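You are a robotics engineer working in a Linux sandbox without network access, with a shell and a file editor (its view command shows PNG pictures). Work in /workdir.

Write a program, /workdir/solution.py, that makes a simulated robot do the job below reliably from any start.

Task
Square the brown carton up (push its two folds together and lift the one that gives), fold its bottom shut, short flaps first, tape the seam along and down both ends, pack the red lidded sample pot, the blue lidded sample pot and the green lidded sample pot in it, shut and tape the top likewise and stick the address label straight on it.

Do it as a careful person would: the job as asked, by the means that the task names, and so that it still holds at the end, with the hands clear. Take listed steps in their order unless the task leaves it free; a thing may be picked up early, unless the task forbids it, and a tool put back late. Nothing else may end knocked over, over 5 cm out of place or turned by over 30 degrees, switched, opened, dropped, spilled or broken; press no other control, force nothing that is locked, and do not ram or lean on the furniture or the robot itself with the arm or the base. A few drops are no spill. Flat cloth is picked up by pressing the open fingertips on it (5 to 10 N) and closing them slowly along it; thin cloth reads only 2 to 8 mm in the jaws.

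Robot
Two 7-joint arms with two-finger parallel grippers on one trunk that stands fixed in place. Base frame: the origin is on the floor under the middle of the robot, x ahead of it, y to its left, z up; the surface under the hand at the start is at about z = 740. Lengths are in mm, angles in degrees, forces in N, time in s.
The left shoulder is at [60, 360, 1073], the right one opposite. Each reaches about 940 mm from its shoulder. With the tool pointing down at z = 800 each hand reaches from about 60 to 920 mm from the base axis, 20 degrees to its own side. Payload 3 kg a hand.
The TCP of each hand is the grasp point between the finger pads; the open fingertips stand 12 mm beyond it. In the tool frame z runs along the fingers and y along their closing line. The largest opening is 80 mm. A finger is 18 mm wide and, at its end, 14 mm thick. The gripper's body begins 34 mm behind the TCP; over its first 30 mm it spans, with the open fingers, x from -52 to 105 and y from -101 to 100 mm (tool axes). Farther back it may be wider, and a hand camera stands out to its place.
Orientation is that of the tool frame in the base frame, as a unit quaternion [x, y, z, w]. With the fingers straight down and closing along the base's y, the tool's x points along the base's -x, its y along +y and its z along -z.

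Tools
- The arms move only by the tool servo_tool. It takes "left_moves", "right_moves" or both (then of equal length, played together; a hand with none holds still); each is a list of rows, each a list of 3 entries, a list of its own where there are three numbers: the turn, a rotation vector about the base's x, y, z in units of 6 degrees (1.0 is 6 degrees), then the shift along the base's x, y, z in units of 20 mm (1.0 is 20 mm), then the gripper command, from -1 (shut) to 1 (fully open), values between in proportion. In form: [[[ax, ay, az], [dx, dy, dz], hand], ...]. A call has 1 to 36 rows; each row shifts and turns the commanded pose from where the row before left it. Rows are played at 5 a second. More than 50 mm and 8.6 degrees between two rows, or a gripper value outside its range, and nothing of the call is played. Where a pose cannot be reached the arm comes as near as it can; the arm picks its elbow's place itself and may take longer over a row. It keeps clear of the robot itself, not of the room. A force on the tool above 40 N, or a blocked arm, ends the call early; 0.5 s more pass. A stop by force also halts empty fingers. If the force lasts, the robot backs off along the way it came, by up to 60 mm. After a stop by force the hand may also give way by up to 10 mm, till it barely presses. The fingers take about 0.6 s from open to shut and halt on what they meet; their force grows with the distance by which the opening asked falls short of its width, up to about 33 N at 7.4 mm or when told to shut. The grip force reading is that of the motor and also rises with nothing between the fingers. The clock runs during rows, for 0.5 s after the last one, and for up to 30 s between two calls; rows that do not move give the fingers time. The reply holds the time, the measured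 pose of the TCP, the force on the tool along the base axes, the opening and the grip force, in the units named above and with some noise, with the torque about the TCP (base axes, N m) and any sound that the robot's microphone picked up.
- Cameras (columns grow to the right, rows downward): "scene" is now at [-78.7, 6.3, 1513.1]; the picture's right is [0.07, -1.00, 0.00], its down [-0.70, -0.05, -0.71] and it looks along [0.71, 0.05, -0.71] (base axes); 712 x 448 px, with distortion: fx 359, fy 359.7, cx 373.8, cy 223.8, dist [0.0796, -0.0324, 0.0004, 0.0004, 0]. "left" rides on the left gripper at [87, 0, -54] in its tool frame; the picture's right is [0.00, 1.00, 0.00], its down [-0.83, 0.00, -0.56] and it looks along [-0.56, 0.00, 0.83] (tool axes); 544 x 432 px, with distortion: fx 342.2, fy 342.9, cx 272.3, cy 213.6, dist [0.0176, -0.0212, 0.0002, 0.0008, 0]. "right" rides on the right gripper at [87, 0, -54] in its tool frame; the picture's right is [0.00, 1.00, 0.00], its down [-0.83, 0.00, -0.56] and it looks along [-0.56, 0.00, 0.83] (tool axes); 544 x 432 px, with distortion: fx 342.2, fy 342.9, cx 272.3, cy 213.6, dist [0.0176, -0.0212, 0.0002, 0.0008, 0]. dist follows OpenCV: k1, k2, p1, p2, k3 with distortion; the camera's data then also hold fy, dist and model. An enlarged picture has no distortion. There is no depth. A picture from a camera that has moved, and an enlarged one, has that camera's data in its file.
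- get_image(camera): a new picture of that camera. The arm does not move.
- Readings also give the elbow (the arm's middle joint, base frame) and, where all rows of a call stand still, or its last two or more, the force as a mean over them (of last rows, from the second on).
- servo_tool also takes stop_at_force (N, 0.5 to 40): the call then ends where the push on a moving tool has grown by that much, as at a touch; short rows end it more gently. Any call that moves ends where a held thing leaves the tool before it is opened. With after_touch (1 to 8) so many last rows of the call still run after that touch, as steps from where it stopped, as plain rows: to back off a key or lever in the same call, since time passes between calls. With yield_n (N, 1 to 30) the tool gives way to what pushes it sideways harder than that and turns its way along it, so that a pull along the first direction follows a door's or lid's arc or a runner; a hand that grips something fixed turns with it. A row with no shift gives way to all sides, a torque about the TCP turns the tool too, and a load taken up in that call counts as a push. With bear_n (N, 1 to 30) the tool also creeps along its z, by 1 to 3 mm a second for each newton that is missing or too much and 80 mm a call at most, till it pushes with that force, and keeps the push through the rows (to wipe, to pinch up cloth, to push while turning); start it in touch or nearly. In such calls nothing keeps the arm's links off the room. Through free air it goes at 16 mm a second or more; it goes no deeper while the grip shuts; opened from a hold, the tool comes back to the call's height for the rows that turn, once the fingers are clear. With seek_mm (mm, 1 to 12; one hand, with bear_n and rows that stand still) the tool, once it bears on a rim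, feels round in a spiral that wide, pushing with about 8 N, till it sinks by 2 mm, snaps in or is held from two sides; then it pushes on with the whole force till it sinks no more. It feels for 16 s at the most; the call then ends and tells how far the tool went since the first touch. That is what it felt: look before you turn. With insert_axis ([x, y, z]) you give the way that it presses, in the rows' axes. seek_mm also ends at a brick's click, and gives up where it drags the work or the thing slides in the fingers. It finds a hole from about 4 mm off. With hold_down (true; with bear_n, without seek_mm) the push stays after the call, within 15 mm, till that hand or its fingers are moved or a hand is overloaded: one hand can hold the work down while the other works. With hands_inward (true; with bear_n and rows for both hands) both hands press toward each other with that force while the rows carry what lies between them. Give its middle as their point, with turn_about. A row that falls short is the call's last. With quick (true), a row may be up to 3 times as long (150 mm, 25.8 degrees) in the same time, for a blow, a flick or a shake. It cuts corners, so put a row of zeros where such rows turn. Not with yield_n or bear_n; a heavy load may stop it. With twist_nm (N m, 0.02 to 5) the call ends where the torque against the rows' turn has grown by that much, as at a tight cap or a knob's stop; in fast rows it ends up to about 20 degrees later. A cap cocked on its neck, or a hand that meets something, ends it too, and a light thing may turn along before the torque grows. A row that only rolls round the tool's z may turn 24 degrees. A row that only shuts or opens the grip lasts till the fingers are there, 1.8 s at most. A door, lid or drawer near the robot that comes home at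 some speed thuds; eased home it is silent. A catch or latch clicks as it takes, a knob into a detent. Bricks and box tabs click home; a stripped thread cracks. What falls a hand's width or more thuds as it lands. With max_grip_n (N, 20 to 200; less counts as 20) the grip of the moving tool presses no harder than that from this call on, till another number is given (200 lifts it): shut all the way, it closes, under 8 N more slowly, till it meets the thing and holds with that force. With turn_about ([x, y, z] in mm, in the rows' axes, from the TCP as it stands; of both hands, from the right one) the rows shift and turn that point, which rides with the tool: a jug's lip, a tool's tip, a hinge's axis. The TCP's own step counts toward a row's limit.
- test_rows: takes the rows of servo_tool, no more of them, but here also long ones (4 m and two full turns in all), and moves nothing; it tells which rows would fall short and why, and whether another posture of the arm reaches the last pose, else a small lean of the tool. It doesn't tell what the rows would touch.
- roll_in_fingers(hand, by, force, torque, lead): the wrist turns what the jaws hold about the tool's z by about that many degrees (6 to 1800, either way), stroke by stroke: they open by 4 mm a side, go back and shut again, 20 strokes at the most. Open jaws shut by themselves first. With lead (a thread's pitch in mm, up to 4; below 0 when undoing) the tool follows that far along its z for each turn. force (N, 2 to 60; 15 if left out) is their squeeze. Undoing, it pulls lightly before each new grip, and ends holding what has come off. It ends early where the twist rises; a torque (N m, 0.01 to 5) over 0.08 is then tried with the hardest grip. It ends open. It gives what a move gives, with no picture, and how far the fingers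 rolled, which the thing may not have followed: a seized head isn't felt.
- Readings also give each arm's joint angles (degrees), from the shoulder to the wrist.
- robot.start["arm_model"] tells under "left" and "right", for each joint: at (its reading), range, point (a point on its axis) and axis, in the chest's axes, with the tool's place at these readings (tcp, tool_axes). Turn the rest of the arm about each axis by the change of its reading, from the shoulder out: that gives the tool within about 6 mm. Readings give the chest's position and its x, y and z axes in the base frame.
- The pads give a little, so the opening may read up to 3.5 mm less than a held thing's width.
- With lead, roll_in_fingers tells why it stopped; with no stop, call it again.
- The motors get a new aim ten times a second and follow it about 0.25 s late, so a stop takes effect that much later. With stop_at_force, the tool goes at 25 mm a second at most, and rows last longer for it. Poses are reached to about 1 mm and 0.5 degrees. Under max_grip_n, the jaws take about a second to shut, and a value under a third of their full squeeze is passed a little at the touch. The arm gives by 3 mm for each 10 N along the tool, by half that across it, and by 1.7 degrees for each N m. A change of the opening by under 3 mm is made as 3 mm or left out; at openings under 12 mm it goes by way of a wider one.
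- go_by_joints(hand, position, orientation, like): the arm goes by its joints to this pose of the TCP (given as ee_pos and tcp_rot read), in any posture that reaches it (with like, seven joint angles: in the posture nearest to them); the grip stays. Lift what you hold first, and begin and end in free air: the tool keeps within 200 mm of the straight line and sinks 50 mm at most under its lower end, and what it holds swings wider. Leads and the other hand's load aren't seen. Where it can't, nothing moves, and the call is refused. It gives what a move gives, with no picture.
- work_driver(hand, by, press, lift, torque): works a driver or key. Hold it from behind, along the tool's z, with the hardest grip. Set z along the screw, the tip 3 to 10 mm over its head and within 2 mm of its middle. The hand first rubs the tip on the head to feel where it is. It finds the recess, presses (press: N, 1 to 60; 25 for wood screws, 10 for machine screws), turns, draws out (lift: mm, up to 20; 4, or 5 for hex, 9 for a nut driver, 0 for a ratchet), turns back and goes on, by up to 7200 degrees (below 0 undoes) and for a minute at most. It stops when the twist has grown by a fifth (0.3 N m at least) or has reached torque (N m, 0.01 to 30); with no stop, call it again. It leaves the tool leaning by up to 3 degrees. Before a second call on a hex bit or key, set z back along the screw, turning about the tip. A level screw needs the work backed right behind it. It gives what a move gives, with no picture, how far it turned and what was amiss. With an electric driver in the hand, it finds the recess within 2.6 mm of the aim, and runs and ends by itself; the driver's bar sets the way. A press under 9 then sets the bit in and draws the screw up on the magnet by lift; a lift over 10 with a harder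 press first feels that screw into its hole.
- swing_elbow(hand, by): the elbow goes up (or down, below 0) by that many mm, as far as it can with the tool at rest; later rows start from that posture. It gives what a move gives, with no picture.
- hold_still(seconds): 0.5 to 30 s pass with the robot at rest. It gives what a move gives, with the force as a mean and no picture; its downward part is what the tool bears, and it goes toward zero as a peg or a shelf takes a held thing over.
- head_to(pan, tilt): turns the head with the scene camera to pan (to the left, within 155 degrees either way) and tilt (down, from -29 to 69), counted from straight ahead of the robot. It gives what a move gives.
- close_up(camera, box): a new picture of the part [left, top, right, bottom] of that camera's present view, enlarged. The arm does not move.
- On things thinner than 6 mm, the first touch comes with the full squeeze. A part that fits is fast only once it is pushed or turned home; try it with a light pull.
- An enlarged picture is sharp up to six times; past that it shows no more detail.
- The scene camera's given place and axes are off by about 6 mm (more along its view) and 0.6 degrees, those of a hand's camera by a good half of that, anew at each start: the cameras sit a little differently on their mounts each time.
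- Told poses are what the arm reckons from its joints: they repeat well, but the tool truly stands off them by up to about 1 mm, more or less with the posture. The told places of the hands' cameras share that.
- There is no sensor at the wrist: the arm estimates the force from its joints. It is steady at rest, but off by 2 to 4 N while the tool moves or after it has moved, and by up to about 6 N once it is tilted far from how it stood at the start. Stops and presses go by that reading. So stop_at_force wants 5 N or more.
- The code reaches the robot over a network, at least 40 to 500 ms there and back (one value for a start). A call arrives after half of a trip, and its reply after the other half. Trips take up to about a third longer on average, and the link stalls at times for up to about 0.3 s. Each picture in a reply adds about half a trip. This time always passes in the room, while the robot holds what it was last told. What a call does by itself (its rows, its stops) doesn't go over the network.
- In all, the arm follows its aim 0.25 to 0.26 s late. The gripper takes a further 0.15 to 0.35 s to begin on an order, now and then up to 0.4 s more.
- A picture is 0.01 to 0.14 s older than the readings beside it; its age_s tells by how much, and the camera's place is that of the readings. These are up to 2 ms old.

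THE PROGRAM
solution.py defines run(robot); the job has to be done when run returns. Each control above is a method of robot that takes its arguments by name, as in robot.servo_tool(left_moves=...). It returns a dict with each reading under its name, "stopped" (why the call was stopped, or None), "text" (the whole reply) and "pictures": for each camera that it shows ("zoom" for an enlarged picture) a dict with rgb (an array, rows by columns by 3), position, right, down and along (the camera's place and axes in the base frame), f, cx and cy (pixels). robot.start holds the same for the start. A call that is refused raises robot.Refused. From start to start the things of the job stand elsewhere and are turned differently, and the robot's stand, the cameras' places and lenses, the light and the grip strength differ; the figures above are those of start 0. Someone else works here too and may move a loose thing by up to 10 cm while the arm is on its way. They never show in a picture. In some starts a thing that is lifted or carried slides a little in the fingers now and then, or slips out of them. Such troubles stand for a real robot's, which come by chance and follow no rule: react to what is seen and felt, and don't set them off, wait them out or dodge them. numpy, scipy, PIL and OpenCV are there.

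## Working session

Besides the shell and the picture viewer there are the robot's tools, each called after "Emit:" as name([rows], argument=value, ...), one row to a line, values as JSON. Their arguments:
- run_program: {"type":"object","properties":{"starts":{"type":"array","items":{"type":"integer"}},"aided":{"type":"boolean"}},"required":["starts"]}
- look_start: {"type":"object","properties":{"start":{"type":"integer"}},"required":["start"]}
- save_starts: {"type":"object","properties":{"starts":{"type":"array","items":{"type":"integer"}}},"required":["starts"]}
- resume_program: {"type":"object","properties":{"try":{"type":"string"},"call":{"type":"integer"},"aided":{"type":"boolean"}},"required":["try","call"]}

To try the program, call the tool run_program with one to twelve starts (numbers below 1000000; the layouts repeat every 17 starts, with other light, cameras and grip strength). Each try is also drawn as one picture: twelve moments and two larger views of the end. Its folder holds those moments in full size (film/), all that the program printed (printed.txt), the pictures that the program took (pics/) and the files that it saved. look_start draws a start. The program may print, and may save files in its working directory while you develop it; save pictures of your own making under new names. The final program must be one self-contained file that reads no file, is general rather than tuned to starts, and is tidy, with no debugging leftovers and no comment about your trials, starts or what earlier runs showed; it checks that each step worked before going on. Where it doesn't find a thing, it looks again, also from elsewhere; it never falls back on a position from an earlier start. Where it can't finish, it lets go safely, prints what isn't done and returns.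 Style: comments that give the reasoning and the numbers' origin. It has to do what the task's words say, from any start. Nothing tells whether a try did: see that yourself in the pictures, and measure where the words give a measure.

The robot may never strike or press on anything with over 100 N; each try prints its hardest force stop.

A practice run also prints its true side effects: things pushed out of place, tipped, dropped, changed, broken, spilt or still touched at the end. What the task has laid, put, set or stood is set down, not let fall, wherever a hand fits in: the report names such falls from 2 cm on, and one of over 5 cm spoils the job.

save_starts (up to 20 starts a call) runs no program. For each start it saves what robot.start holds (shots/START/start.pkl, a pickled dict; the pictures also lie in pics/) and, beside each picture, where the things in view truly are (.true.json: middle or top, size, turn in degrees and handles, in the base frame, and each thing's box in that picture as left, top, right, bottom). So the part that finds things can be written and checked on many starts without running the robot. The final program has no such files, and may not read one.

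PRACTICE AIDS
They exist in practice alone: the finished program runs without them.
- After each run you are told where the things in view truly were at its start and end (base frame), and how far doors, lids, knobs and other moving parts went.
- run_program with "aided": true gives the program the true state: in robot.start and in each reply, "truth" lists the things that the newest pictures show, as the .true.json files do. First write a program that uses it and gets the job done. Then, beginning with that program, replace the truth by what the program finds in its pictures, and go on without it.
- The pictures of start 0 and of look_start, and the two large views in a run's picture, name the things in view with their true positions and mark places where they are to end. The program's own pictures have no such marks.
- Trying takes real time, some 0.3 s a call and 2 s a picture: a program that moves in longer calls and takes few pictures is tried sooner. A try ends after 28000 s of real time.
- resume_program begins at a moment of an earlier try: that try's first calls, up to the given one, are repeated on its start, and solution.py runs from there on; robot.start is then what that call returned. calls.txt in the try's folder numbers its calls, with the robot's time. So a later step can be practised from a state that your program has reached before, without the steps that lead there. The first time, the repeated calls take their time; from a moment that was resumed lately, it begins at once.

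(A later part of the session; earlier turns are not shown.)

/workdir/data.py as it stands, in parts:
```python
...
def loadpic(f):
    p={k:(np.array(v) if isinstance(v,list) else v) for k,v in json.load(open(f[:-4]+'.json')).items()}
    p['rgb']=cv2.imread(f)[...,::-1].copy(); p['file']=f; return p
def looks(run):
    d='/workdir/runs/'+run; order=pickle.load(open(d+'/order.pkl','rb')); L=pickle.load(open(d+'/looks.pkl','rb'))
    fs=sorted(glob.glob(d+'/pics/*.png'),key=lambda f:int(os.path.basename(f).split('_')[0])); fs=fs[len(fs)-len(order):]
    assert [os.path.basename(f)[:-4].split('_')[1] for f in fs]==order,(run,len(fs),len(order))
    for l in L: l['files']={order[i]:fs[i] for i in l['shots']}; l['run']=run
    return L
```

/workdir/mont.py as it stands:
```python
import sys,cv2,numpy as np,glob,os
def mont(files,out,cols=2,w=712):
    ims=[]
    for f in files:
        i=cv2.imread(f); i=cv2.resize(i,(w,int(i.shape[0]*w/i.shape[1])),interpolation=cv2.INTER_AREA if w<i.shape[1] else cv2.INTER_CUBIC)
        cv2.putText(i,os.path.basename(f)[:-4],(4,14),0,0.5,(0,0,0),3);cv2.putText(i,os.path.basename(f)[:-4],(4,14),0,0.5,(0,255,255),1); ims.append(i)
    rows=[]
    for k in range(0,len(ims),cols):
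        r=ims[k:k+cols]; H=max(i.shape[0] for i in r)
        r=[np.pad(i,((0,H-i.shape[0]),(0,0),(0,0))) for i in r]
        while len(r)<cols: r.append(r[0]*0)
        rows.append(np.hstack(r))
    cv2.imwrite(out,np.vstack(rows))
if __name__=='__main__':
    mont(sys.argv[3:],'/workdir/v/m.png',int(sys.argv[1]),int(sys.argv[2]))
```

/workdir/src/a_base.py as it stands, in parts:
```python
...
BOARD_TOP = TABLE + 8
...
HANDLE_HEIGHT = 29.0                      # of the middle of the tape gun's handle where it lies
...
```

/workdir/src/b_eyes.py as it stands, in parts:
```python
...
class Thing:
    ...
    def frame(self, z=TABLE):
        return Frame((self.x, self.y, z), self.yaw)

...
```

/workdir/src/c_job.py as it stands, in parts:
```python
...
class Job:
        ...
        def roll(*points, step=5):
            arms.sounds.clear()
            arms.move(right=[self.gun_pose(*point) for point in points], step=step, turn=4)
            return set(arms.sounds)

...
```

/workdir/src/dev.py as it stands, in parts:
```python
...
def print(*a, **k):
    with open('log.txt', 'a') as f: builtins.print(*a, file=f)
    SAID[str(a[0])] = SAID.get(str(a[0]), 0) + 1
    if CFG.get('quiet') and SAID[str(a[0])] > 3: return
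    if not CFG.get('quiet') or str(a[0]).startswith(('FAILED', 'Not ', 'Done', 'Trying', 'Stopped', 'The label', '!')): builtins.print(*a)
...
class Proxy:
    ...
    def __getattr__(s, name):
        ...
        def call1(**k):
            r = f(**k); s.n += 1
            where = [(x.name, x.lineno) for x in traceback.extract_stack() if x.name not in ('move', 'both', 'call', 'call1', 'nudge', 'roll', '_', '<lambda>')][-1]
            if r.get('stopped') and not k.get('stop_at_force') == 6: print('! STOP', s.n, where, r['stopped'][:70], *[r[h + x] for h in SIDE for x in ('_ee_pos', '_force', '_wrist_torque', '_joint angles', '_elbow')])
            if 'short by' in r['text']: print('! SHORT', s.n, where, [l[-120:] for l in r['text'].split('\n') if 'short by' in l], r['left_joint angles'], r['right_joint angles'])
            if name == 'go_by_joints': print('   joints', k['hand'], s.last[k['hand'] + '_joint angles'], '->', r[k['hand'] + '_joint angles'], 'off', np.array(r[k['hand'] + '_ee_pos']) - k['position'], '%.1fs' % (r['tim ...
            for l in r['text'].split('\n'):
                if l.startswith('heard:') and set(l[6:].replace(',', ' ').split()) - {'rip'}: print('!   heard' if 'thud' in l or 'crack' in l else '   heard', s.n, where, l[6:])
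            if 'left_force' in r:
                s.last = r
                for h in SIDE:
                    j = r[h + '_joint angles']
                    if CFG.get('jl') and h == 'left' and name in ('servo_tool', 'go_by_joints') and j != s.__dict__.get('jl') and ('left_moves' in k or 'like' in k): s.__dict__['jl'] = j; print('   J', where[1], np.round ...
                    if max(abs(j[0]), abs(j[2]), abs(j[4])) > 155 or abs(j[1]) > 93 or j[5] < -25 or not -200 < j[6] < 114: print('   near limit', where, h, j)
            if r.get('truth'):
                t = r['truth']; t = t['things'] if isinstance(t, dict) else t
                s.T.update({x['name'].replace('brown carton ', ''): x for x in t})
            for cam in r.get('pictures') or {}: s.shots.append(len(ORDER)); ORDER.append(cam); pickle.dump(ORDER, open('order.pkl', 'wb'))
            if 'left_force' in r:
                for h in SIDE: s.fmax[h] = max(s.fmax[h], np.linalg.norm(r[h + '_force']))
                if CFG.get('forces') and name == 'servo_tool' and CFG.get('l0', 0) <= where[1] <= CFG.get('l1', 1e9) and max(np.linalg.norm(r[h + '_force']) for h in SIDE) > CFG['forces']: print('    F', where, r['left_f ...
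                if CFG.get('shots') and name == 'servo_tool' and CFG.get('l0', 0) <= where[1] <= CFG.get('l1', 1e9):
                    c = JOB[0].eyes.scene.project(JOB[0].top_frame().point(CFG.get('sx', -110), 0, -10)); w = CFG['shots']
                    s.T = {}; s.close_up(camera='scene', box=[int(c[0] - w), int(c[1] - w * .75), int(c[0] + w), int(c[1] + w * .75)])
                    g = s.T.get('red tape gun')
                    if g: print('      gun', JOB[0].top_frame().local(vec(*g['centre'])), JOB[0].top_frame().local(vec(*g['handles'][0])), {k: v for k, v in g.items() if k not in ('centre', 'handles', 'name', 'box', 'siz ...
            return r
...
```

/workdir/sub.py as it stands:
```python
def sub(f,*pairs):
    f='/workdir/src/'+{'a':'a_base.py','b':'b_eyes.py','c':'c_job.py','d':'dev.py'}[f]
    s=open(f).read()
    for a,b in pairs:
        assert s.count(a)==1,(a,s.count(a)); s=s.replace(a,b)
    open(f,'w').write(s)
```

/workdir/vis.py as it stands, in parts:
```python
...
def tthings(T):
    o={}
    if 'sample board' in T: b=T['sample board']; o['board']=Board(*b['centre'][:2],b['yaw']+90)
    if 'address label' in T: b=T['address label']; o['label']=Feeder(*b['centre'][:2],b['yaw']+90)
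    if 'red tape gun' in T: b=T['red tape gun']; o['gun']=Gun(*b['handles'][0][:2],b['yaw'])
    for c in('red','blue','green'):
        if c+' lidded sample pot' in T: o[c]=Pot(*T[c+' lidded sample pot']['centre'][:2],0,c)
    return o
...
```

Emit:
resume_program(try="101_start30", call=258, aided=true)

```text
start 30: the program ran to its end; ended at 833 s after 151 calls; force stops 0; side effects: none; picture: runs/104_start30/film.png
truly, at the start (base frame, mm): brown carton middle [675.0, 62.0, 742.0], turned -95.0 degrees; red lidded sample pot middle [572.0, -240.0, 770.0], turned -89.0 degrees; brown carton inside top [625.0, 66.0, 813.0], turned -95.0 degrees; blue lidded sample pot middle [652.0, -238.0, 770.0], turned -89.0 degrees; green lidded sample pot middle [732.0, -237.0, 770.0], turned -89.0 degrees; address label middle [715.0, 286.0, 823.0], turned -66.0 degrees; label feeder middle [745.0, 300.0, 785.0], turned -66.0 degrees; label board middle [730.0, 293.0, 744.0], turned -66.0 degrees; red tape gun middle [692.0, -362.0, 777.0], turned 1.0 degrees; sample board middle [698.0, -322.0, 744.0], turned -89.0 degrees; brown carton right wall middle [661.0, -108.0, 744.0], turned to 2.0 degrees (shut 90.0, open 0.0); brown carton left bottom flap middle [590.0, 99.0, 748.0], turned to 0.0 degrees (shut 90.0, open 0.0); brown carton left wall middle [677.0, 92.0, 748.0], turned to 2.0 degrees (shut 90.0, open 0.0); brown carton right bottom flap middle [574.0, -100.0, 744.0], turned to -0.0 degrees (shut 90.0, open 0.0); brown carton back wall middle [663.0, -77.0, 751.0], turned to 178.0 degrees (shut 90.0, open 0.0); brown carton back bottom flap middle [572.0, -70.0, 751.0], turned to 0.0 degrees (shut 90.0, open 0.0)
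truly, at the end (base frame, mm): brown carton middle [606.0, -88.0, 797.0], turned 178.0 degrees; address label middle [715.0, 286.0, 823.0], turned -66.0 degrees; red tape gun middle [685.0, -363.0, 777.0], turned 1.0 degrees; label feeder middle [745.0, 300.0, 785.0], turned -66.0 degrees; brown carton front top flap middle [608.0, -52.0, 853.0], turned to 90.1 degrees (shut 90.0, open 0.0); sample board middle [697.0, -323.0, 744.0], turned -89.0 degrees; label board middle [730.0, 293.0, 744.0], turned -66.0 degrees; brown carton right top flap middle [540.0, -12.0, 849.0], turned to 90.0 degrees (shut 90.0, open 0.0); brown carton left top flap middle [672.0, -20.0, 849.0], turned to 90.0 degrees (shut 90.0, open 0.0); brown carton back top flap middle [604.0, 20.0, 853.0], turned to 90.3 degrees (shut 90.0, open 0.0); brown carton right wall middle [504.0, -12.0, 797.0], turned to 87.2 degrees (shut 90.0, open 0.0); brown carton back wall middle [605.0, 56.0, 797.0], turned to 92.8 degrees (shut 90.0, open 0.0); brown carton front bottom flap middle [608.0, -52.0, 742.0], turned to 90.0 degrees (shut 90.0, open 0.0); brown carton left wall middle [708.0, -20.0, 797.0], turned to 87.2 degrees (shut 90.0, open 0.0)
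truly, parts that move: brown carton right wall turns from 90 (shut) to 0 (open) degrees: 2 at the start, 2 to 135 on the way, 87.2 at the end; brown carton left bottom flap turns from 90 (shut) to 0 (open) degrees: 0 at the start, 0 to 172 on the way, 89.7 at the end; brown carton left wall turns from 90 (shut) to 0 (open) degrees: 2 at the start, 2 to 135 on the way, 87.2 at the end; brown carton right bottom flap turns from 90 (shut) to 0 (open) degrees: -0 at the start, -0 to 172 on the way, 89.7 at the end; brown carton back wall turns from 90 (shut) to 0 (open) degrees: 178 at the start, 45 to 178 on the way, 92.8 at the end; brown carton back bottom flap turns from 90 (shut) to 0 (open) degrees: 0 at the start, 0 to 90.4 on the way, 90 at the end; brown carton right top flap turns from 90 (shut) to 0 (open) degrees: -0 at the start, -111.2 to 135.4 on the way, 90 at the end; brown carton front bottom flap turns from 90 (shut) to 0 (open) degrees: 0 at the start, -0.1 to 90.4 on the way, 90 at the end
5] 22.0  0.17 rip
    @1470.33 l[607  38 869] F[ 0 -2 15] r[ 543  -12 1041] F[ 4 -1  3] 22.0  0.21
    @1470.36 l[607  38 869] F[ 0 -2 15] r[ 539  -12 1040] F[ 2 -1 -3] 22.0  0.29
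    @1473.3 l[607  38 869] F[ 0 -2 15] r[ 528  -11 1044] F[ 2  0 -5] 22.0  0.03
    @1473.6 l[607  38 869] F[ 0 -1 15] r[ 513  -11 1042] F[ 2 -1 -6] 22.0  0.06
    @1473.9 l[607  38 869] F[ 0 -2 15] r[ 499  -10 1041] F[ 3 -1 -5] 22.0  0.07
    @1473.12 l[607  38 869] F[ 0 -2 15] r[ 484  -10 1039] F[ 5 -1 -6] 22.0  -0.02
    @1473.15 l[607  38 869] F[ 0 -2 15] r[ 470   -8 1038] F[ 3 -1 -4] 22.0  0.1
    @1473.18 l[607  38 869] F[ 0 -2 14] r[ 455   -8 1037] F[ 3 -1 -5] 22.0  0.09
    @1473.21 l[607  38 869] F[-2  0 16] r[ 444   -8 1027] F[ 4 -1 -5] 22.0  0.12
    @1473.24 l[607  38 869] F[ 0 -2 15] r[ 434   -8 1016] F[ 1  0 -3] 22.0  0.33
    @1473.27 l[607  38 869] F[ 0 -2 15] r[ 424   -8 1006] F[ 1  0 -4] 22.0  0.62
    @1473.30 l[607  38 869] F[-1 -1 15] r[413  -7 995] F[ 1 -1 -4] 22.3  0.53
    @1473.33 l[607  38 869] F[ 0 -2 15] r[403  -7 985] F[ 2  0 -6] 23.0  0.55
    @1473.36 l[607  38 869] F[ 0 -2 15] r[392  -6 974] F[ 2  0 -4] 23.0  0.62
    @1473.3 l[607  38 869] F[ 0 -2 15] r[382  -6 964] F[ 1 -1 -4] 23.4  0.6
    @1473.6 l[607  38 869] F[ 0 -1 15] r[371  -6 953] F[ 1 -1 -5] 23.4  0.38
    @1473.9 l[607  38 869] F[ 0 -2 15] r[361  -6 943] F[ 2  0 -5] 23.8  0.41
    @1473.12 l[607  38 869] F[ 0 -1 15] r[350  -5 932] F[ 3  0 -4] 23.8  0.25
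    @1473.15 l[607  38 869] F[-1 -1 16] r[340  -5 922] F[ 3 -1 -6] 23.8  0.32
    @1473.18 l[607  38 869] F[ 0 -2 15] r[330  -5 912] F[ 3  1 -3] 23.8  0.22
    @1473.21 l[607  38 869] F[ 0 -2 15] r[318  -5 900] F[ 3  0 -4] 23.8  0.31
    @1473.24 l[607  38 869] F[-1 -2 15] r[308  -4 890] F[ 3 -2 -5] 23.8  0.17
    @1475.3 l[607  38 869] F[ 0 -2 15] r[318  -4 890] F[ 3 -1 -4] 23.8  0.22
    @1475.6 l[607  38 869] F[ 0 -2 15] r[321  -4 881] F[ 1 -1 -4] 23.8  0.32 rip
    @1475.9 l[607  38 869] F[ 0 -2 15] r[321  -4 867] F[-1  0 -5] 23.8  0.35
    @1475.12 l[607  38 869] F[ 0 -2 15] r[322  -4 858] F[-1 -1 -4] 23.8  0.41
    gun aside [-5.1 -0.9  3.6] y 1 22.0 FL [-0.6 -1.5 15.4] [607.0, -88.0, 797.0]
   in hand held [-6.3 5. 4.4] q 0.44
    roller moved 1.1
   heard 401 ('return_gun', 1440)  snap
   joints left [-101.6, 33.0, 108.9, 125.3, -33.3, 70.0, 23.2] -> [10.5, -8.5, -12.2, 126.8, -2.3, 61.6, -0.5] off [-0.2 -0.6 -0.3] 4.6s 
FAILED 10 (Failed(Failed('the tape does not run along the seam from wall to wall in one piece')), [822, 48])
```

```bash
cd /workdir && grep -v "^ *look\|joints\|find\|still" runs/104_start30/log.txt | sed 's/l\[[^]]*\] F\[[^]]*\]//; s/  */ /g' | cut -c1-90 | head -62
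```

```text
10 shut and tape the top [call 258 t568]
 gun lifted [ 0.2 -1.2 0.2] y 0 22.0 FL [ 1.4 -1.7 18. ] [606.0, -88.0, 797.0]
! slid gun aside [-0.1 -0.6 3.1] y -0 22.0 FL [ 1. -1.8 18. ] [606.0, -88.0, 797.0]
 in hand held [0.2 4.4 4.5] q 0.55
! roller moved 17.9
 @1468.3 r[ 753 -21 1025] F[ 4 -1 4] 22.0 0.54 rip
 @1468.6 r[ 738 -20 1026] F[4 0 3] 22.0 0.43
 @1468.9 r[ 724 -20 1028] F[ 4 -2 5] 22.0 0.5 rip
 @1468.12 r[ 709 -19 1029] F[4 0 5] 22.0 0.55 rip
 @1468.15 r[ 699 -18 1030] F[ 5 -1 6] 22.0 0.35
 gun mid [-0.4 -0.8 3.3] y 0 22.0 FL [ 1.4 0. 17.8] [606.0, -88.0, 797.0]
 @1470.3 r[ 684 -18 1031] F[4 0 5] 22.3 0.45 rip
 @1470.6 r[ 670 -17 1032] F[ 4 -1 5] 22.3 0.37
 @1470.9 r[ 654 -16 1034] F[4 0 5] 22.3 0.39 rip
 @1470.12 r[ 639 -16 1035] F[5 0 6] 22.3 0.48 rip
 @1470.15 r[ 625 -16 1036] F[ 4 -2 6] 22.3 0.3
 @1470.18 r[ 609 -15 1037] F[ 4 -1 6] 22.3 0.3 rip
 @1470.21 r[ 594 -14 1038] F[ 5 -1 6] 22.3 0.23 rip
 @1470.24 r[ 579 -13 1039] F[5 0 4] 22.3 0.27 rip
 @1470.27 r[ 564 -13 1039] F[ 4 -1 6] 22.3 0.25
 @1470.30 r[ 550 -13 1039] F[5 0 6] 22.3 0.19 rip
 @1470.33 r[ 538 -12 1036] F[ 1 0 -2] 22.3 0.64
 @1473.3 r[ 526 -12 1039] F[ 3 -1 -4] 22.0 0.02
 @1473.6 r[ 513 -12 1038] F[ 2 -1 -4] 22.0 0.04
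 @1473.9 r[ 498 -11 1037] F[ 3 -1 -5] 22.0 0.12
 @1473.12 r[ 485 -11 1036] F[ 2 -1 -5] 22.0 0.04
 @1473.15 r[ 470 -10 1035] F[ 3 -2 -4] 22.0 0.09
 @1473.18 r[ 456 -9 1033] F[ 2 -1 -4] 22.0 0.14
 @1473.21 r[ 446 -8 1023] F[ 3 0 -4] 22.0 0.16
 @1473.24 r[ 435 -9 1012] F[ 3 0 -4] 22.0 0.22
 @1473.27 r[ 425 -9 1002] F[ 1 0 -5] 22.3 0.54
 @1473.30 r[413 -8 991] F[ 2 -2 -4] 22.3 0.61
 @1473.33 r[403 -7 980] F[ 1 -1 -6] 23.0 0.5
 heard 337 ('lay_strip', 1473) snap, rip, snap
 @1473.36 r[393 -7 970] F[ 2 -1 -4] 23.4 0.5 snap, rip, snap
 @1473.3 r[382 -7 959] F[ 2 -1 -4] 23.4 0.64
 @1473.6 r[372 -7 949] F[ 2 -2 -5] 23.8 0.44
 @1473.9 r[361 -6 939] F[ 1 -1 -4] 23.8 0.4
 @1473.12 r[351 -7 929] F[ 2 -2 -4] 23.8 0.4
 @1473.15 r[341 -6 918] F[ 4 -1 -4] 23.8 0.23
 @1473.18 r[330 -6 907] F[ 4 0 -5] 23.8 0.2
 @1473.21 r[320 -5 897] F[ 3 -2 -4] 23.8 0.26
 @1473.24 r[313 -5 890] F[ 3 0 -4] 23.8 0.2
 @1475.3 r[323 -5 890] F[ 3 0 -6] 23.8 0.17
 @1475.6 r[325 -5 880] F[-2 0 -6] 23.8 0.52 rip
 @1475.9 r[324 -5 866] F[-1 -1 -4] 23.8 0.41 rip
 heard 349 ('lay_strip', 1475) snap, rip
 @1475.12 r[324 -6 858] F[-2 -1 -4] 23.8 0.44 snap, rip
 heard 350 ('lay_strip', 1478) snap
 gun aside [-2.5 -0.7 3.4] y -0 22.0 FL [-1.1 -1.5 14.9] [606.0, -88.0, 797.0]
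 in hand held [-2.2 4.1 4.2] q 0.46
 roller moved 1.2
 heard 355 ('lay_strip', 1466) snap, rip
 @1468.3 r[ 754 -20 1028] F[ 4 -1 3] 22.0 0.46 rip
 @1468.6 r[ 739 -20 1029] F[ 3 -1 4] 22.0 0.51
 @1468.9 r[ 724 -19 1030] F[ 4 -1 3] 22.0 0.37 rip
 @1468.12 r[ 710 -19 1032] F[ 4 -1 5] 22.0 0.5 rip
 @1468.15 r[ 700 -18 1032] F[3 0 4] 22.0 0.39
 gun mid [-3.4 -0.8 3.3] y 0 22.0 FL [-0.1 -1.6 14.6] [606.0, -88.0, 797.0]
 @1470.3 r[ 685 -17 1034] F[ 4 -2 5] 22.0 0.47 rip
 @1470.6 r[ 671 -17 1035] F[ 4 -1 4] 22.0 0.39
 @1470.9 r[ 656 -16 1036] F[ 5 -1 5] 22.0 0.44 rip
```

```bash
cd /workdir && sed -n 1,260p src/b_eyes.py
```

```text
# ------------------------------------------------------------------------------------------ shapes
# The sizes of the things are those that fit their pictures; only their places change from job to job.

# A box or, if round, a cylinder about its third axis. The axes are half extents, as columns.
Solid = namedtuple('Solid', 'centre axes colour round', defaults=(None, False))


def block(frame, centre, size, colour=None, round=False):
    return Solid(frame.point(*centre), frame.R * vec(*size) / 2, colour, round)


def rod(start, end, radius):
    along = (end - start) / 2
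    across = unit(np.cross(along, vec(1, 1, 0.1)))
    return Solid(start + along, np.column_stack([across * radius, np.cross(unit(along), across) * radius, along]),
                 round=True)


@dataclass
class Thing:
    """Something that stands on the table. Its freedoms are the fields that pictures have to tell, and it
    counts as seen if it reaches the least fitness in one of them (see fitness(): about 1 at best)."""
    x: float
    y: float
    yaw: float = 0.0

    freedoms = ('x', 'y', 'yaw')
    least = 0.7

    def frame(self, z=TABLE):
        return Frame((self.x, self.y, z), self.yaw)

    def apart(self, other):
        """How far it lies from the other, counting a degree as a millimetre."""
        return np.linalg.norm([self.x - other.x, self.y - other.y, self.yaw - other.yaw])


class Board(Thing):
    """The blue board under the pots and the tape gun."""

    name = 'board'

    def solids(self):
        return [block(self.frame(), (0, 0, 4), (320, 230, 8), 'blue')]

    def bears(self, thing):
        x, y, _ = self.frame().local(thing.frame().origin)
        return abs(x) < 160 and abs(y) < 115


@dataclass
class Label(Thing):
    """The address label, heading from its bar code to its first line."""
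    z: float = FEEDER_TOP

    name = 'label'

    def solids(self):
        return [block(self.frame(self.z), (0, 0, 0), (LABEL_LENGTH, LABEL_WIDTH, 0.2), 'white')]


class Feeder(Thing):
    """The label's feeder on its board, placed by the label that juts out of it."""

    name = 'label feeder'

    def label(self):
        return Label(self.x, self.y, self.yaw)

    def solids(self):
        frame = self.frame(BOARD_TOP)
        return self.label().solids() + [block(frame, (37, 0, 37), (108, 117, 74)),
                                        block(frame, (16.5, 0, -4), (179, 150, 8), 'blue')]


@dataclass
class Gun(Thing):
    """The tape gun lying on its side, heading from its handle to its head: handle, roll and hub."""
    foot: float = BOARD_TOP

    name = 'tape gun'
    least = 0.57        # from near by, part of it is outside the picture

    def solids(self):
        frame = self.frame(self.foot + HANDLE_HEIGHT)
        return [block(frame, (5.5, 0, 0), (129, 21, 31), 'red'),
                block(frame, (130, 27, 1), (108, 108, 50), round=True),
                block(frame, (130, 27, 26), (75.6, 75.6, 0.2), 'red', round=True)]


@dataclass
class Pot(Thing):
    colour: str = ''
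    foot: float = BOARD_TOP

    freedoms = ('x', 'y')
    least = 0.82        # more than its edges alone can reach, so the colour has to be right too

    @property
    def name(self):
        return self.colour + ' pot'

    def solids(self):
        frame = self.frame(self.foot + POT_HEIGHT)
        return [block(frame, (0, 0, -5.5), (47.2, 47.2, 11.5), self.colour, round=True),
                block(frame, (0, 0, -27), (41.2, 41.2, 32), round=True)]


FLAPS = ('far', 'near', 'left', 'right')
FLAT, SHUT = 2.0, 90.0


@dataclass
class Carton(Thing):
    """Placed by the middle of the face that it rests on and the heading of its length (on end: of its axis)."""
    rests_on: str = 'side'   # 'side' (a long wall), 'flaps' (bottom up), 'end' (a short wall) or 'bottom'
    shear: float = 90.0      # angle between its long and short walls
    far: float = 0.0         # the four upper flaps, named for yaw 0: 0 stands straight, below 0 leans out
    near: float = 0.0
    left: float = 0.0
    right: float = 0.0

    name = 'carton'
    least = 0.5         # many of its edges are brown on brown

    def middle(self):
        if self.rests_on == 'side':
            return self.frame().point(WIDTH * cosd(self.shear) / 2, 0, WIDTH * sind(self.shear) / 2)
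        return self.frame(CREASE_Z.get(self.rests_on, TABLE + 160) - 20).origin

    @property
    def freedoms(self):
        shear = ('shear',) if self.shear != FLAT else ()
        flaps = FLAPS if self.rests_on in CREASE_Z else ()
        return ('x', 'y', 'yaw') + shear + tuple(name for name in flaps if getattr(self, name) != SHUT)

    def solids(self):
        """Three panels for each wall in turn (right, far, left, near): the wall, its upper and its lower flap."""
        across = WIDTH * vec(cosd(self.shear), sind(self.shear), 0)
        corners = np.array([-X * LENGTH / 2, X * LENGTH / 2, X * LENGTH / 2 + across, -X * LENGTH / 2 + across])
        if self.rests_on == 'side':
            axes, height = np.column_stack([X, Z, -Y]), CARD
        elif self.rests_on == 'end':
            corners, axes, height = corners - across / 2, rot(Y, 90), LENGTH / 2 + CARD
        else:
            corners, axes, height = corners - across / 2, np.eye(3), CREASE_Z[self.rests_on] - LONG_CREASE - TABLE
        lower = SHUT if self.rests_on == 'bottom' else 0
        panels = []
        for index, upper in enumerate((self.right, self.far, self.left, self.near)):
            along = (corners[(index + 1) % 4] - corners[index]) / 2
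            out = np.cross(unit(along), Z)
            middle = corners[index] + along + out * CARD / 2
            crease, spare = ((LONG_CREASE, 1), (SHORT_CREASE, -1))[index % 2]
            panels.append((middle, along, out, Z * crease))
            for end, angle in ((1, upper), (-1, lower)):
                reach = (end * Z * cosd(angle) - out * sind(angle)) * (FLAP + 1) / 2
                panels.append((middle + end * crease * Z + reach, along + unit(along) * spare,
                               unit(np.cross(reach, along)), reach))
        frame = self.frame(TABLE + height)
        R = frame.R @ axes
        return [Solid(frame.origin + R @ middle, R @ np.column_stack([along, normal * CARD / 2, up]), 'brown')
                for middle, along, normal, up in panels]


@dataclass
class Held(Thing):
    """A thing that was taken at the pose grip and is now carried at the pose hand. Between flat pads it
    can only slide along the tool's x and z (here x and y) and turn about their closing line (yaw)."""
    thing: Thing = None
    grip: Pose = None
    hand: Pose = None

    def solids(self):
        R = self.hand.R @ rot(Y, self.yaw) @ self.grip.R.T
        origin = self.place_of(np.zeros(3))
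        return [solid._replace(centre=origin + R @ (solid.centre - self.grip.p), axes=R @ solid.axes)
                for solid in self.thing.solids()]

    def place_of(self, point):
        """Where a point of the thing is now, given in the tool's axes as it was taken."""
        return self.hand.p + self.hand.R @ (vec(self.x, 0, self.y) + rot(Y, self.yaw) @ point)

    def correct(self, pose):
        """The pose that brings the thing where the given one would have, had it not slid."""
        R = pose.R @ rot(Y, -self.yaw)
        return Pose(pose.p - R @ vec(self.x, 0, self.y), R, pose.gap)


def arm_solids(arms, hand):
    """The arm, as far as it blocks a view: fingers, gripper, camera, wrist, forearm and upper arm."""
    p, R, elbow = arms.place(hand), arms.attitude(hand), vec(*arms.read[hand + '_elbow'])
    boxes = [((0, side * (arms.gap(hand) / 2 + 12), -11), (13, 14, 25)) for side in (-1, 1)]
    boxes += [((0, 0, -68), (34, 106, 36)), ((26, 0, -64), (82, 24, 22))]
    wrist = p - 210 * R[:, 2]
    return ([Solid(p + R @ vec(*centre), R * vec(*half)) for centre, half in boxes]
            + [rod(p - 100 * R[:, 2], p - 290 * R[:, 2], 58), rod(wrist, elbow, 100),
               rod(elbow, vec(60, 360 * SIDE[hand], 1073), 90)])


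def hidden(points, eye, solids):
    """Which of the points a solid hides from the eye. Solids are shrunk by 0.3 mm to spare their own edges."""
    found = np.zeros(len(points), bool)
    for solid in solids:
        sizes = np.linalg.norm(solid.axes, axis=0)
        inverse = np.linalg.inv(solid.axes * np.maximum(sizes - 0.3, 0.01) / sizes).T
        start, ray = (points - solid.centre) @ inverse, (eye - points) @ inverse + 1e-9
        enter, leave = np.sort([(-1 - start) / ray, (1 - start) / ray], axis=0)
        if solid.round:
            a, b, c = ((p[:, :2] * q[:, :2]).sum(1) for p, q in ((ray, ray), (start, ray), (start, start)))
            root = np.sqrt(np.maximum(b * b - a * (c - 1), 0))
            enter[:, 0], leave[:, 0] = (-b - root) / a, (-b + root) / a
        found |= np.maximum(enter.max(1), 0) < np.minimum(leave.min(1), 1)
    return found


class Marks:
    """Points on a shape's edges (with their directions) or faces, which follow the shape as it changes."""

    def __init__(self, solids, spacing, faces=False):
        marks = []
        for index, solid in enumerate(solids):
            counts = np.round(2 * np.linalg.norm(solid.axes, axis=0) / spacing).astype(int)
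            for at, way in (self._on_faces if faces else self._on_edges)(solid, counts):
                marks.append((index, at, way))
        self.index, self.at, self.way = (np.array(column) for column in zip(*marks))

    @staticmethod
    def _spread(count):
        return (np.arange(count) + 0.5) / count * 2 - 1 if count else ()

    def _on_edges(self, solid, counts):
        if solid.round:
            for angle, z in product(180 * self._spread(3 * counts[0]), (-1, 1)):
                yield (cosd(angle), sind(angle), z), (-sind(angle), cosd(angle), 0)
            return
        for axis in range(3):
            for a, b, c in product(self._spread(counts[axis]), (-1, 1), (-1, 1)):
                yield np.roll((a, b, c), axis), np.eye(3)[axis]

    def _on_faces(self, solid, counts):
        for axis in (2,) if solid.round else range(3):
            for a, b, c in product((-1, 1), *(self._spread(counts[(axis + k) % 3]) for k in (1, 2))):
                if not solid.round or np.hypot(b, c) < 0.95:
                    yield np.roll((a, b, c), axis), X

    def on(self, solids):
        centres, axes = (np.array([solid[k] for solid in solids])[self.index] for k in (0, 1))
        ways = np.einsum('nij,nj->ni', axes, self.way)
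        return centres + np.einsum('nij,nj->ni', axes, self.at), ways / np.linalg.norm(ways, axis=1)[:, None]


# ---------------------------------------------------------------------------------------- pictures

# Hue, its allowed spread and least chroma in CIE Lab; wide, since light and colour cast vary and lids glare.
COLOURS = {'brown': (90, 30, 11), 'blue': (268, 40, 5), 'red': (35, 35, 7), 'green': (145, 32, 7)}
CAMERAS = ('left', 'right', 'scene')


class View:
```

```bash
cd /workdir && cat data.py | head -30; cat vis.py | head -40; python3 - <<'P'
import pickle
L=pickle.load(open('runs/104_start30/looks.pkl','rb'))
O=pickle.load(open('runs/104_start30/order.pkl','rb'))
for l in L: print(l['kind'], l['n'], l['shots'], [O[i] for i in l['shots']])
P
ls runs/104_start30/pics | head -50 | tr '\n' ' '
```

```text
import pickle,glob,os,json,cv2,numpy as np
def loadpic(f):
    p={k:(np.array(v) if isinstance(v,list) else v) for k,v in json.load(open(f[:-4]+'.json')).items()}
    p['rgb']=cv2.imread(f)[...,::-1].copy(); p['file']=f; return p
def looks(run):
    d='/workdir/runs/'+run; order=pickle.load(open(d+'/order.pkl','rb')); L=pickle.load(open(d+'/looks.pkl','rb'))
    fs=sorted(glob.glob(d+'/pics/*.png'),key=lambda f:int(os.path.basename(f).split('_')[0])); fs=fs[len(fs)-len(order):]
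    assert [os.path.basename(f)[:-4].split('_')[1] for f in fs]==order,(run,len(fs),len(order))
    for l in L: l['files']={order[i]:fs[i] for i in l['shots']}; l['run']=run
    return L
from data import *
exec(open('/workdir/src/a_base.py').read()+open('/workdir/src/b_eyes.py').read())
np.set_printoptions(precision=1, suppress=True, linewidth=200)
def views(E,l,cams=('left','right','zoom')):
    E.arms=Arms.__new__(Arms); E.arms.read=l['read']; o=[]
    for c in cams:
        if c in l['files']:
            p=loadpic(l['files'][c]); v=E.view('scene' if c=='zoom' else c,p); v.rgb=cv2.cvtColor(v.lab,cv2.COLOR_Lab2RGB); v.rgb=np.uint8(v.rgb*255); o.append(v)
    return o
def tcarton(t):
    if 'flaps' not in t: return Carton(**t)
    f=(90,)*4 if t['rests_on']=='end' else t['flaps']
    return Carton(t['x'],t['y'],t['yaw'],t['rests_on'],t['shear'],*f)
def tthings(T):
    o={}
    if 'sample board' in T: b=T['sample board']; o['board']=Board(*b['centre'][:2],b['yaw']+90)
    if 'address label' in T: b=T['address label']; o['label']=Feeder(*b['centre'][:2],b['yaw']+90)
    if 'red tape gun' in T: b=T['red tape gun']; o['gun']=Gun(*b['handles'][0][:2],b['yaw'])
    for c in('red','blue','green'):
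        if c+' lidded sample pot' in T: o[c]=Pot(*T[c+' lidded sample pot']['centre'][:2],0,c)
    return o
def draw(v,things,k=2,crop=True,sp=2.5):
    im=cv2.resize(v.rgb[...,::-1],None,fx=k,fy=k,interpolation=cv2.INTER_CUBIC); al=[]
    S=sum([t.solids() for t in things],[])
    for t in things:
        s=t.solids(); p,w=Marks(s,sp).on(s); p=p[v.shows(p,S)]; px=v.project(p); px=px[v.inside(px)]; al.append(px)
        for u in (px+.5)*k-.5: cv2.circle(im,(int(u[0]*8),int(u[1]*8)),5,(255,0,255),-1,cv2.LINE_AA,3)
    al=np.concatenate(al)
    if crop and len(al): a=np.maximum(al.min(0)-12,0).astype(int)*k; b=(al.max(0)+12).astype(int)*k; im=im[a[1]:b[1],a[0]:b[0]]
    return im
def sheet(ims,cols,w,out='/workdir/v/m.png'):
    ims=[cv2.resize(i,None,fx=min(w/i.shape[1],w/i.shape[0]),fy=min(w/i.shape[1],w/i.shape[0]),interpolation=cv2.INTER_AREA) for i in ims]; rows=[]
    for k in range(0,len(ims),cols):
        r=ims[k:k+cols]; H=max(i.shape[0] for i in r); r=[np.pad(i,((0,H-i.shape[0]),(0,w+1-i.shape[1]),(0,0))) for i in r]
        rows.append(np.hstack(r+[r[0]*0]*(cols-len(r))))
    cv2.imwrite(out,np.vstack(rows))
def sc(c): return ' '.join('%.1f'%getattr(c,n) for n in c.freedoms)
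look 267 [0, 1, 2] ['right', 'scene', 'zoom']
look 269 [3] ['right']
look 276 [4, 5] ['left', 'zoom']
look 278 [6] ['left']
look 286 [7, 8] ['right', 'zoom']
look 288 [9] ['right']
approach 291 [10] ['right']
approach 293 [11] ['right']
gun lifted 297 [12] ['right']
gun aside 299 [13] ['right']
inspect_gun 300 [14] ['zoom']
gun mid 311 [15] ['right']
gun aside 351 [16] ['right']
inspect_gun 352 [17] ['zoom']
gun mid 361 [18] ['right']
gun aside 399 [19] ['right']
inspect_gun 400 [20] ['zoom']
299_zoom.json 299_zoom.png 307_right.json 307_right.png 308_scene.json 308_scene.png 309_zoom.json 309_zoom.png 311_right.json 311_right.png 317_left.json 317_left.png 318_zoom.json 318_zoom.png 320_left.json 320_left.png 328_right.json 328_right.png 329_zoom.json 329_zoom.png 331_right.json 331_right.png 334_right.json 334_right.png 336_right.json 336_right.png 340_right.json 340_right.png 342_right.json 342_right.png 343_zoom.json 343_zoom.png 355_right.json 355_right.png 397_right.json 397_right.png 398_zoom.json 398_zoom.png 407_right.json 407_right.png 447_right.json 447_right.png 448_zoom.json 448_zoom.png 456_scene.json 456_scene.png 457_zoom.json 457_zoom.png 
```

```bash
cd /workdir && python3 - <<'P'
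from vis import *
# rectified top view of the gun's head, in the gun's axes, from the approach picture
L=looks('104_start30'); l=L[6]; p=loadpic(l['files']['right'])
T=tthings(l['T']); g=T['gun']; print(g)
fr=g.frame(BOARD_TOP+HANDLE_HEIGHT)
def rect(p,z):
    xs=np.arange(140,290,.25); ys=np.arange(100,-70,-.25)
    P=fr.origin+np.stack(np.broadcast_arrays(xs[None,:],ys[:,None],z),-1)@fr.R.T
    d=P-p['position']; u=d@p['right']/(d@p['along']); v=d@p['down']/(d@p['along'])
    r2=u*u+v*v; k=1+p['dist'][0]*r2+p['dist'][1]*r2*r2 if 'dist' in p else 1
    im=cv2.remap(p['rgb'][...,::-1].copy(),np.float32(p['cx']+p['f']*u*k),np.float32(p['cy']+p['f']*v*k),cv2.INTER_CUBIC)
    c=(int((234.8-140)*4),int((100+33.1)*4)); cv2.circle(im,c,50,(255,0,255),1)
    for x in range(140,290,20): cv2.putText(im,str(x),((x-140)*4,15),0,.4,(0,255,255))
    for y in range(-60,100,20): cv2.putText(im,str(y),(0,(100-y)*4),0,.4,(0,255,255))
    return im
cv2.imwrite('v/m.png',np.hstack([rect(p,26.),cv2.resize(cv2.imread(l['files']['right']),(856,680))]))
P
```

```text
Gun(x=592.0, y=-386.0, yaw=1.0, foot=748.0)
```

View /workdir/v/m.png

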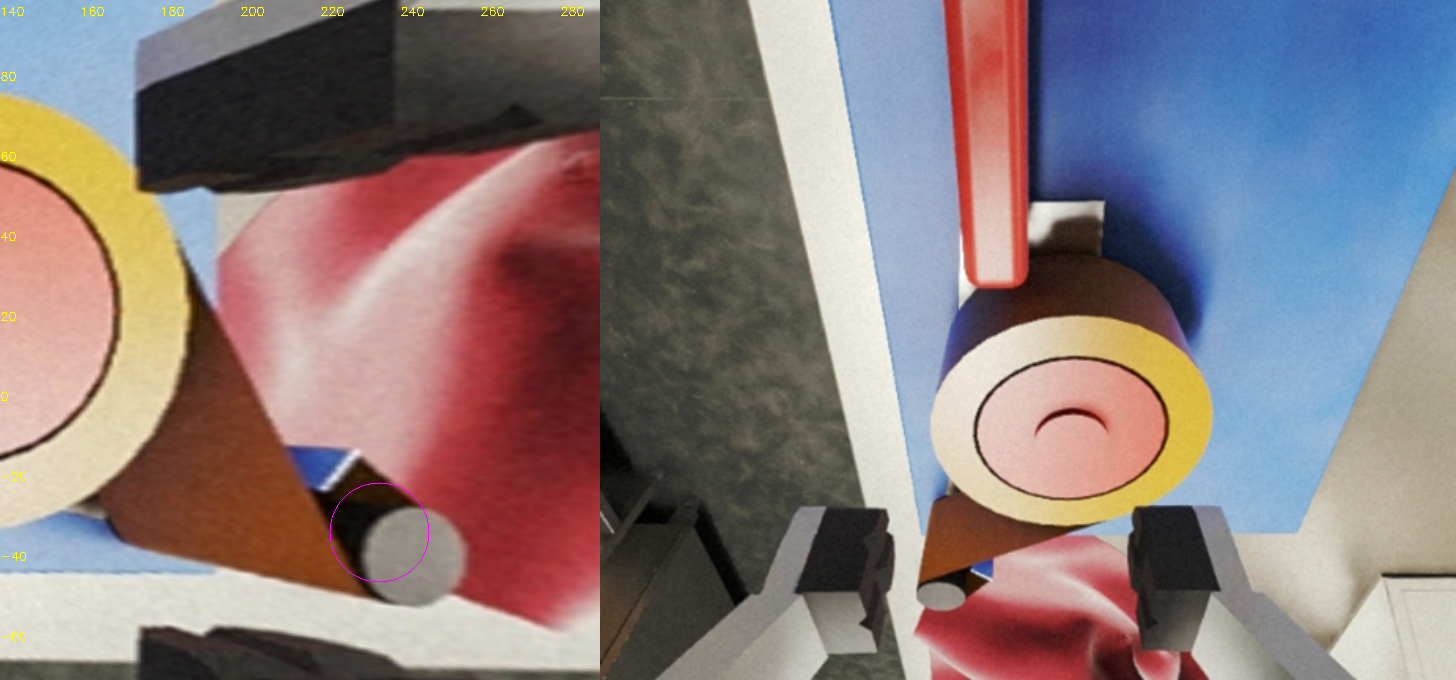

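```bash
cd /workdir && python3 - <<'P'
from sub import sub
sub('c',("""        top |= roll((-112, 13, 0), (-122, 6, 20), (-124, -10, 86))
""","""        top |= roll((-112, 13, 0), *np.linspace((-122, 6, 20), (-124, -10, 86), 12), step=10)
"""),
("""        roll((-130, tail, 60), (-150, -10, 20), (-140, 50, 0), (-110, 70, 0), step=10)
""","""        roll((-130, tail, 60), (-140, -26, 40), (-150, -10, 20), (-140, 50, 0), (-110, 70, 0), step=10)
"""))
P
./mk from 101:30 10 trace=3 l0=1473 l1=1478 stop=11 tries=1 quiet
```

```text
resume 101_start30 call 258
```

Emit:
resume_program(try="101_start30", call=258, aided=true)

```text
start 30: the program ran to its end; ended at 822 s after 142 calls; force stops 0; side effects: none; picture: runs/105_start30/film.png
truly, at the start (base frame, mm): brown carton middle [675.0, 62.0, 742.0], turned -95.0 degrees; red lidded sample pot middle [572.0, -240.0, 770.0], turned -89.0 degrees; brown carton inside top [625.0, 66.0, 813.0], turned -95.0 degrees; blue lidded sample pot middle [652.0, -238.0, 770.0], turned -89.0 degrees; green lidded sample pot middle [732.0, -237.0, 770.0], turned -89.0 degrees; address label middle [715.0, 286.0, 823.0], turned -66.0 degrees; label feeder middle [745.0, 300.0, 785.0], turned -66.0 degrees; label board middle [730.0, 293.0, 744.0], turned -66.0 degrees; red tape gun middle [692.0, -362.0, 777.0], turned 1.0 degrees; sample board middle [698.0, -322.0, 744.0], turned -89.0 degrees; brown carton right wall middle [661.0, -108.0, 744.0], turned to 2.0 degrees (shut 90.0, open 0.0); brown carton left bottom flap middle [590.0, 99.0, 748.0], turned to 0.0 degrees (shut 90.0, open 0.0); brown carton left wall middle [677.0, 92.0, 748.0], turned to 2.0 degrees (shut 90.0, open 0.0);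 brown carton right bottom flap middle [574.0, -100.0, 744.0], turned to -0.0 degrees (shut 90.0, open 0.0); brown carton back wall middle [663.0, -77.0, 751.0], turned to 178.0 degrees (shut 90.0, open 0.0); brown carton back bottom flap middle [572.0, -70.0, 751.0], turned to 0.0 degrees (shut 90.0, open 0.0)
truly, at the end (base frame, mm): brown carton middle [608.0, -89.0, 797.0], turned 178.0 degrees; address label middle [715.0, 286.0, 823.0], turned -66.0 degrees; red tape gun middle [681.0, -361.0, 777.0], turned 1.0 degrees; brown carton front top flap middle [609.0, -53.0, 853.0], turned to 90.0 degrees (shut 90.0, open 0.0); label feeder middle [745.0, 300.0, 785.0], turned -66.0 degrees; sample board middle [698.0, -323.0, 744.0], turned -89.0 degrees; label board middle [730.0, 293.0, 744.0], turned -66.0 degrees; brown carton right top flap middle [541.0, -13.0, 849.0], turned to 90.0 degrees (shut 90.0, open 0.0); brown carton left top flap middle [673.0, -20.0, 849.0], turned to 90.0 degrees (shut 90.0, open 0.0); brown carton back top flap middle [605.0, 19.0, 853.0], turned to 90.3 degrees (shut 90.0, open 0.0); brown carton right wall middle [505.0, -14.0, 797.0], turned to 87.2 degrees (shut 90.0, open 0.0); brown carton back wall middle [606.0, 55.0, 797.0], turned to 92.8 degrees (shut 90.0, open 0.0); brown carton front bottom flap middle [609.0, -53.0, 742.0], turned to 90.0 degrees (shut 90.0, open 0.0); brown carton left wall middle [709.0, -20.0, 797.0], turned to 87.2 degrees (shut 90.0, open 0.0)
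truly, parts that move: brown carton right wall turns from 90 (shut) to 0 (open) degrees: 2 at the start, 2 to 87.3 on the way, 87.2 at the end; brown carton left bottom flap turns from 90 (shut) to 0 (open) degrees: 0 at the start, 0 to 89.8 on the way, 89.7 at the end; brown carton left wall turns from 90 (shut) to 0 (open) degrees: 2 at the start, 2 to 87.3 on the way, 87.2 at the end; brown carton right bottom flap turns from 90 (shut) to 0 (open) degrees: -0 at the start, -0 to 89.8 on the way, 89.7 at the end; brown carton back wall turns from 90 (shut) to 0 (open) degrees: 178 at the start, 92.7 to 178 on the way, 92.8 at the end; brown carton back bottom flap turns from 90 (shut) to 0 (open) degrees: 0 at the start, 0 to 90 on the way, 90 at the end; brown carton front top flap turns from 90 (shut) to 0 (open) degrees: -64.1 at the start, -64.1 to 90.3 on the way, 90 at the end; brown carton back top flap turns from 90 (shut) to 0 (open) degrees: -63.2 at the start, -63.2 to 90.5 on the way, 90.3 at the end
! gone tape gun [ 591.2 -383.4 -0.5] err [-0.8 2.6 -1.5] q 0.23 d 2.2
!   roller moved 7.5
FAILED 10 (Failed(Failed('the tape does not run along the seam from wall to wall in one piece')), [822, 48])
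```

```bash
cd /workdir && grep -v "^ *look\|joints\|find\|still" runs/105_start30/log.txt | sed 's/l\[[^]]*\] F\[[^]]*\]//; s/  */ /g' | cut -c1-90 | head -62; cat tails.py
```

```text
10 shut and tape the top [call 258 t568]
! gone tape gun [ 591.2 -383.4 -0.5] err [-0.8 2.6 -1.5] q 0.23 d 2.2
 gun lifted [-0.3 -1.7 0.1] y 1 22.0 FL [-0.3 1.5 19.4] [606.0, -89.0, 797.0]
 gun aside [-0.5 -1.1 0.8] y -0 22.0 FL [-0.3 1.2 19.4] [606.0, -89.0, 797.0]
 in hand held [-0.6 2.4 1.7] q 0.56
! roller moved 7.5
 heard 313 ('lay_strip', 1466) snap, rip
 gun mid [-1.3 -1.2 1.3] y -0 22.0 FL [ 2.4 -0.8 18.2] [606.0, -89.0, 797.0]
 @1473.3 r[ 518 -10 1039] F[ 4 0 -5] 22.0 -0.04
 @1473.6 r[ 491 -9 1036] F[ 4 0 -5] 22.0 0.14
 @1473.9 r[ 464 -8 1034] F[ 3 -1 -4] 22.0 0.11
 @1473.12 r[ 437 -7 1028] F[ 4 -1 -4] 22.0 0.11
 @1473.15 r[ 411 -6 1016] F[ 4 -2 -4] 22.0 0.17
 @1473.18 r[ 386 -4 1001] F[ 2 0 -5] 22.0 0.17
 @1473.21 r[364 -4 982] F[ 3 -2 -4] 22.0 0.06
 @1473.24 r[344 -4 960] F[ 2 -1 -4] 22.0 0.2
 @1473.27 r[329 -4 934] F[ 4 0 -6] 22.0 0.22
 @1473.30 r[317 -3 907] F[ 3 0 -4] 22.0 0.05
 @1473.33 r[311 -3 888] F[ 2 -2 -5] 22.0 0.21
 @1475.3 r[319 -3 889] F[-1 -1 -4] 22.0 0.26 rip
 @1475.6 r[322 -3 879] F[-5 -1 -4] 22.0 0.53 rip
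 @1475.9 r[322 -2 865] F[-5 -2 -4] 22.0 0.4
 @1475.12 r[322 -4 856] F[-4 0 -4] 22.0 0.48 rip
 @1478.3 r[332 -3 882] F[ 3 -1 -5] 22.0 0.25
 @1478.6 r[338 -4 908] F[ 3 -1 -6] 22.0 0.26
 @1478.9 r[347 -4 934] F[ 3 -2 -5] 22.0 0.06
 @1478.12 r[363 -4 958] F[ 4 0 -6] 22.0 0.04
 @1478.15 r[380 -5 982] F[ 3 0 -5] 22.0 0.1
 @1478.18 r[401 -6 997] F[ 3 0 -4] 22.0 0.21
 @1478.21 r[ 421 -7 1013] F[ 2 -1 -5] 22.0 0.11
 @1478.24 r[ 442 -7 1029] F[ 3 -1 -6] 22.0 0.07
 @1478.27 r[ 463 -8 1047] F[ 2 -2 -4] 22.0 0.11
 @1478.30 r[ 485 -8 1064] F[ 3 0 -4] 22.0 0.0
 heard 345 ('lay_strip', 1478) snap
 @1478.33 r[ 506 -9 1082] F[ 2 -1 -4] 22.0 0.04 snap
 @1478.36 r[ 528 -10 1097] F[ 2 0 -5] 22.0 0.0
 gun aside [-1.9 -0.8 1.2] y -0 22.0 FL [ 2.5 -0.1 15.5] [609.0, -89.0, 797.0]
 in hand held [-3.7 6.4 1.7] q 0.47
 roller moved 4.0
 heard 351 ('lay_strip', 1466) snap, rip
 gun mid [-2.1 -1.3 0.9] y -0 22.0 FL [ 3. -0.7 15.2] [609.0, -89.0, 797.0]
 @1473.3 r[ 516 -13 1043] F[ 2 0 -5] 22.0 0.02
 @1473.6 r[ 489 -12 1040] F[ 3 -2 -4] 22.0 0.08
 @1473.9 r[ 463 -11 1038] F[ 2 0 -5] 22.0 0.1
 @1473.12 r[ 435 -10 1031] F[ 5 -1 -4] 22.0 0.1
 @1473.15 r[ 408 -9 1020] F[ 3 -2 -5] 22.0 0.21
 @1473.18 r[ 383 -8 1004] F[ 2 -2 -4] 22.0 0.21
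 @1473.21 r[361 -7 984] F[ 4 0 -4] 22.0 0.16
 @1473.24 r[345 -7 967] F[ 4 -1 -4] 22.0 0.17
 @1473.27 r[333 -6 950] F[ 4 -1 -4] 22.0 0.21
 @1473.30 r[323 -6 933] F[ 3 0 -4] 22.0 0.24
 @1473.33 r[315 -7 914] F[ 4 0 -6] 22.0 0.15
 @1473.36 r[308 -6 896] F[ 3 0 -5] 22.0 0.18
 @1473.3 r[306 -6 889] F[ 4 -1 -6] 22.0 0.19
 @1475.3 r[316 -6 889] F[ 3 1 -5] 22.0 0.31
 @1475.6 r[320 -6 879] F[-2 0 -4] 22.0 0.35
 @1475.9 r[320 -6 866] F[ 0 0 -6] 22.0 0.33
 @1475.12 r[320 -6 857] F[ 0 -1 -4] 22.0 0.4
 @1475.3 r[315 -6 870] F[ 4 -2 -4] 22.0 0.14
 @1475.6 r[310 -6 885] F[ 4 -2 -4] 22.0 0.19
 @1475.9 r[319 -6 889] F[ 4 0 -5] 22.0 0.11
 @1475.12 r[320 -6 880] F[-3 -1 -4] 22.0 0.4 rip
from data import *
from mont import mont
import sys
fs=[]
for r in sys.argv[1:]:
  L=looks(r)
  S=[l for l in L if l['who'][-2:]==['seal','look'] and 'zoom' in l['files']]+[l for l in L if l['who'][-2:]==['turn_over','look'] and 'zoom' in l['files']][1:2]
  for l in sorted(S,key=lambda l:l['n']):
    im=cv2.imread(l['files']['zoom']); h,w=im.shape[:2]
    im=np.uint8(255*(im[int(h*.12):,int(w*.3):int(w*.7)]/255.)**0.55)
    f='v/%s_%d.png'%(r.replace('_start','s'),l['n']); cv2.imwrite(f,im); fs.append(f)
mont(fs,'v/m.png',min(len(fs),12),min(200,1800//min(len(fs),12)))
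```

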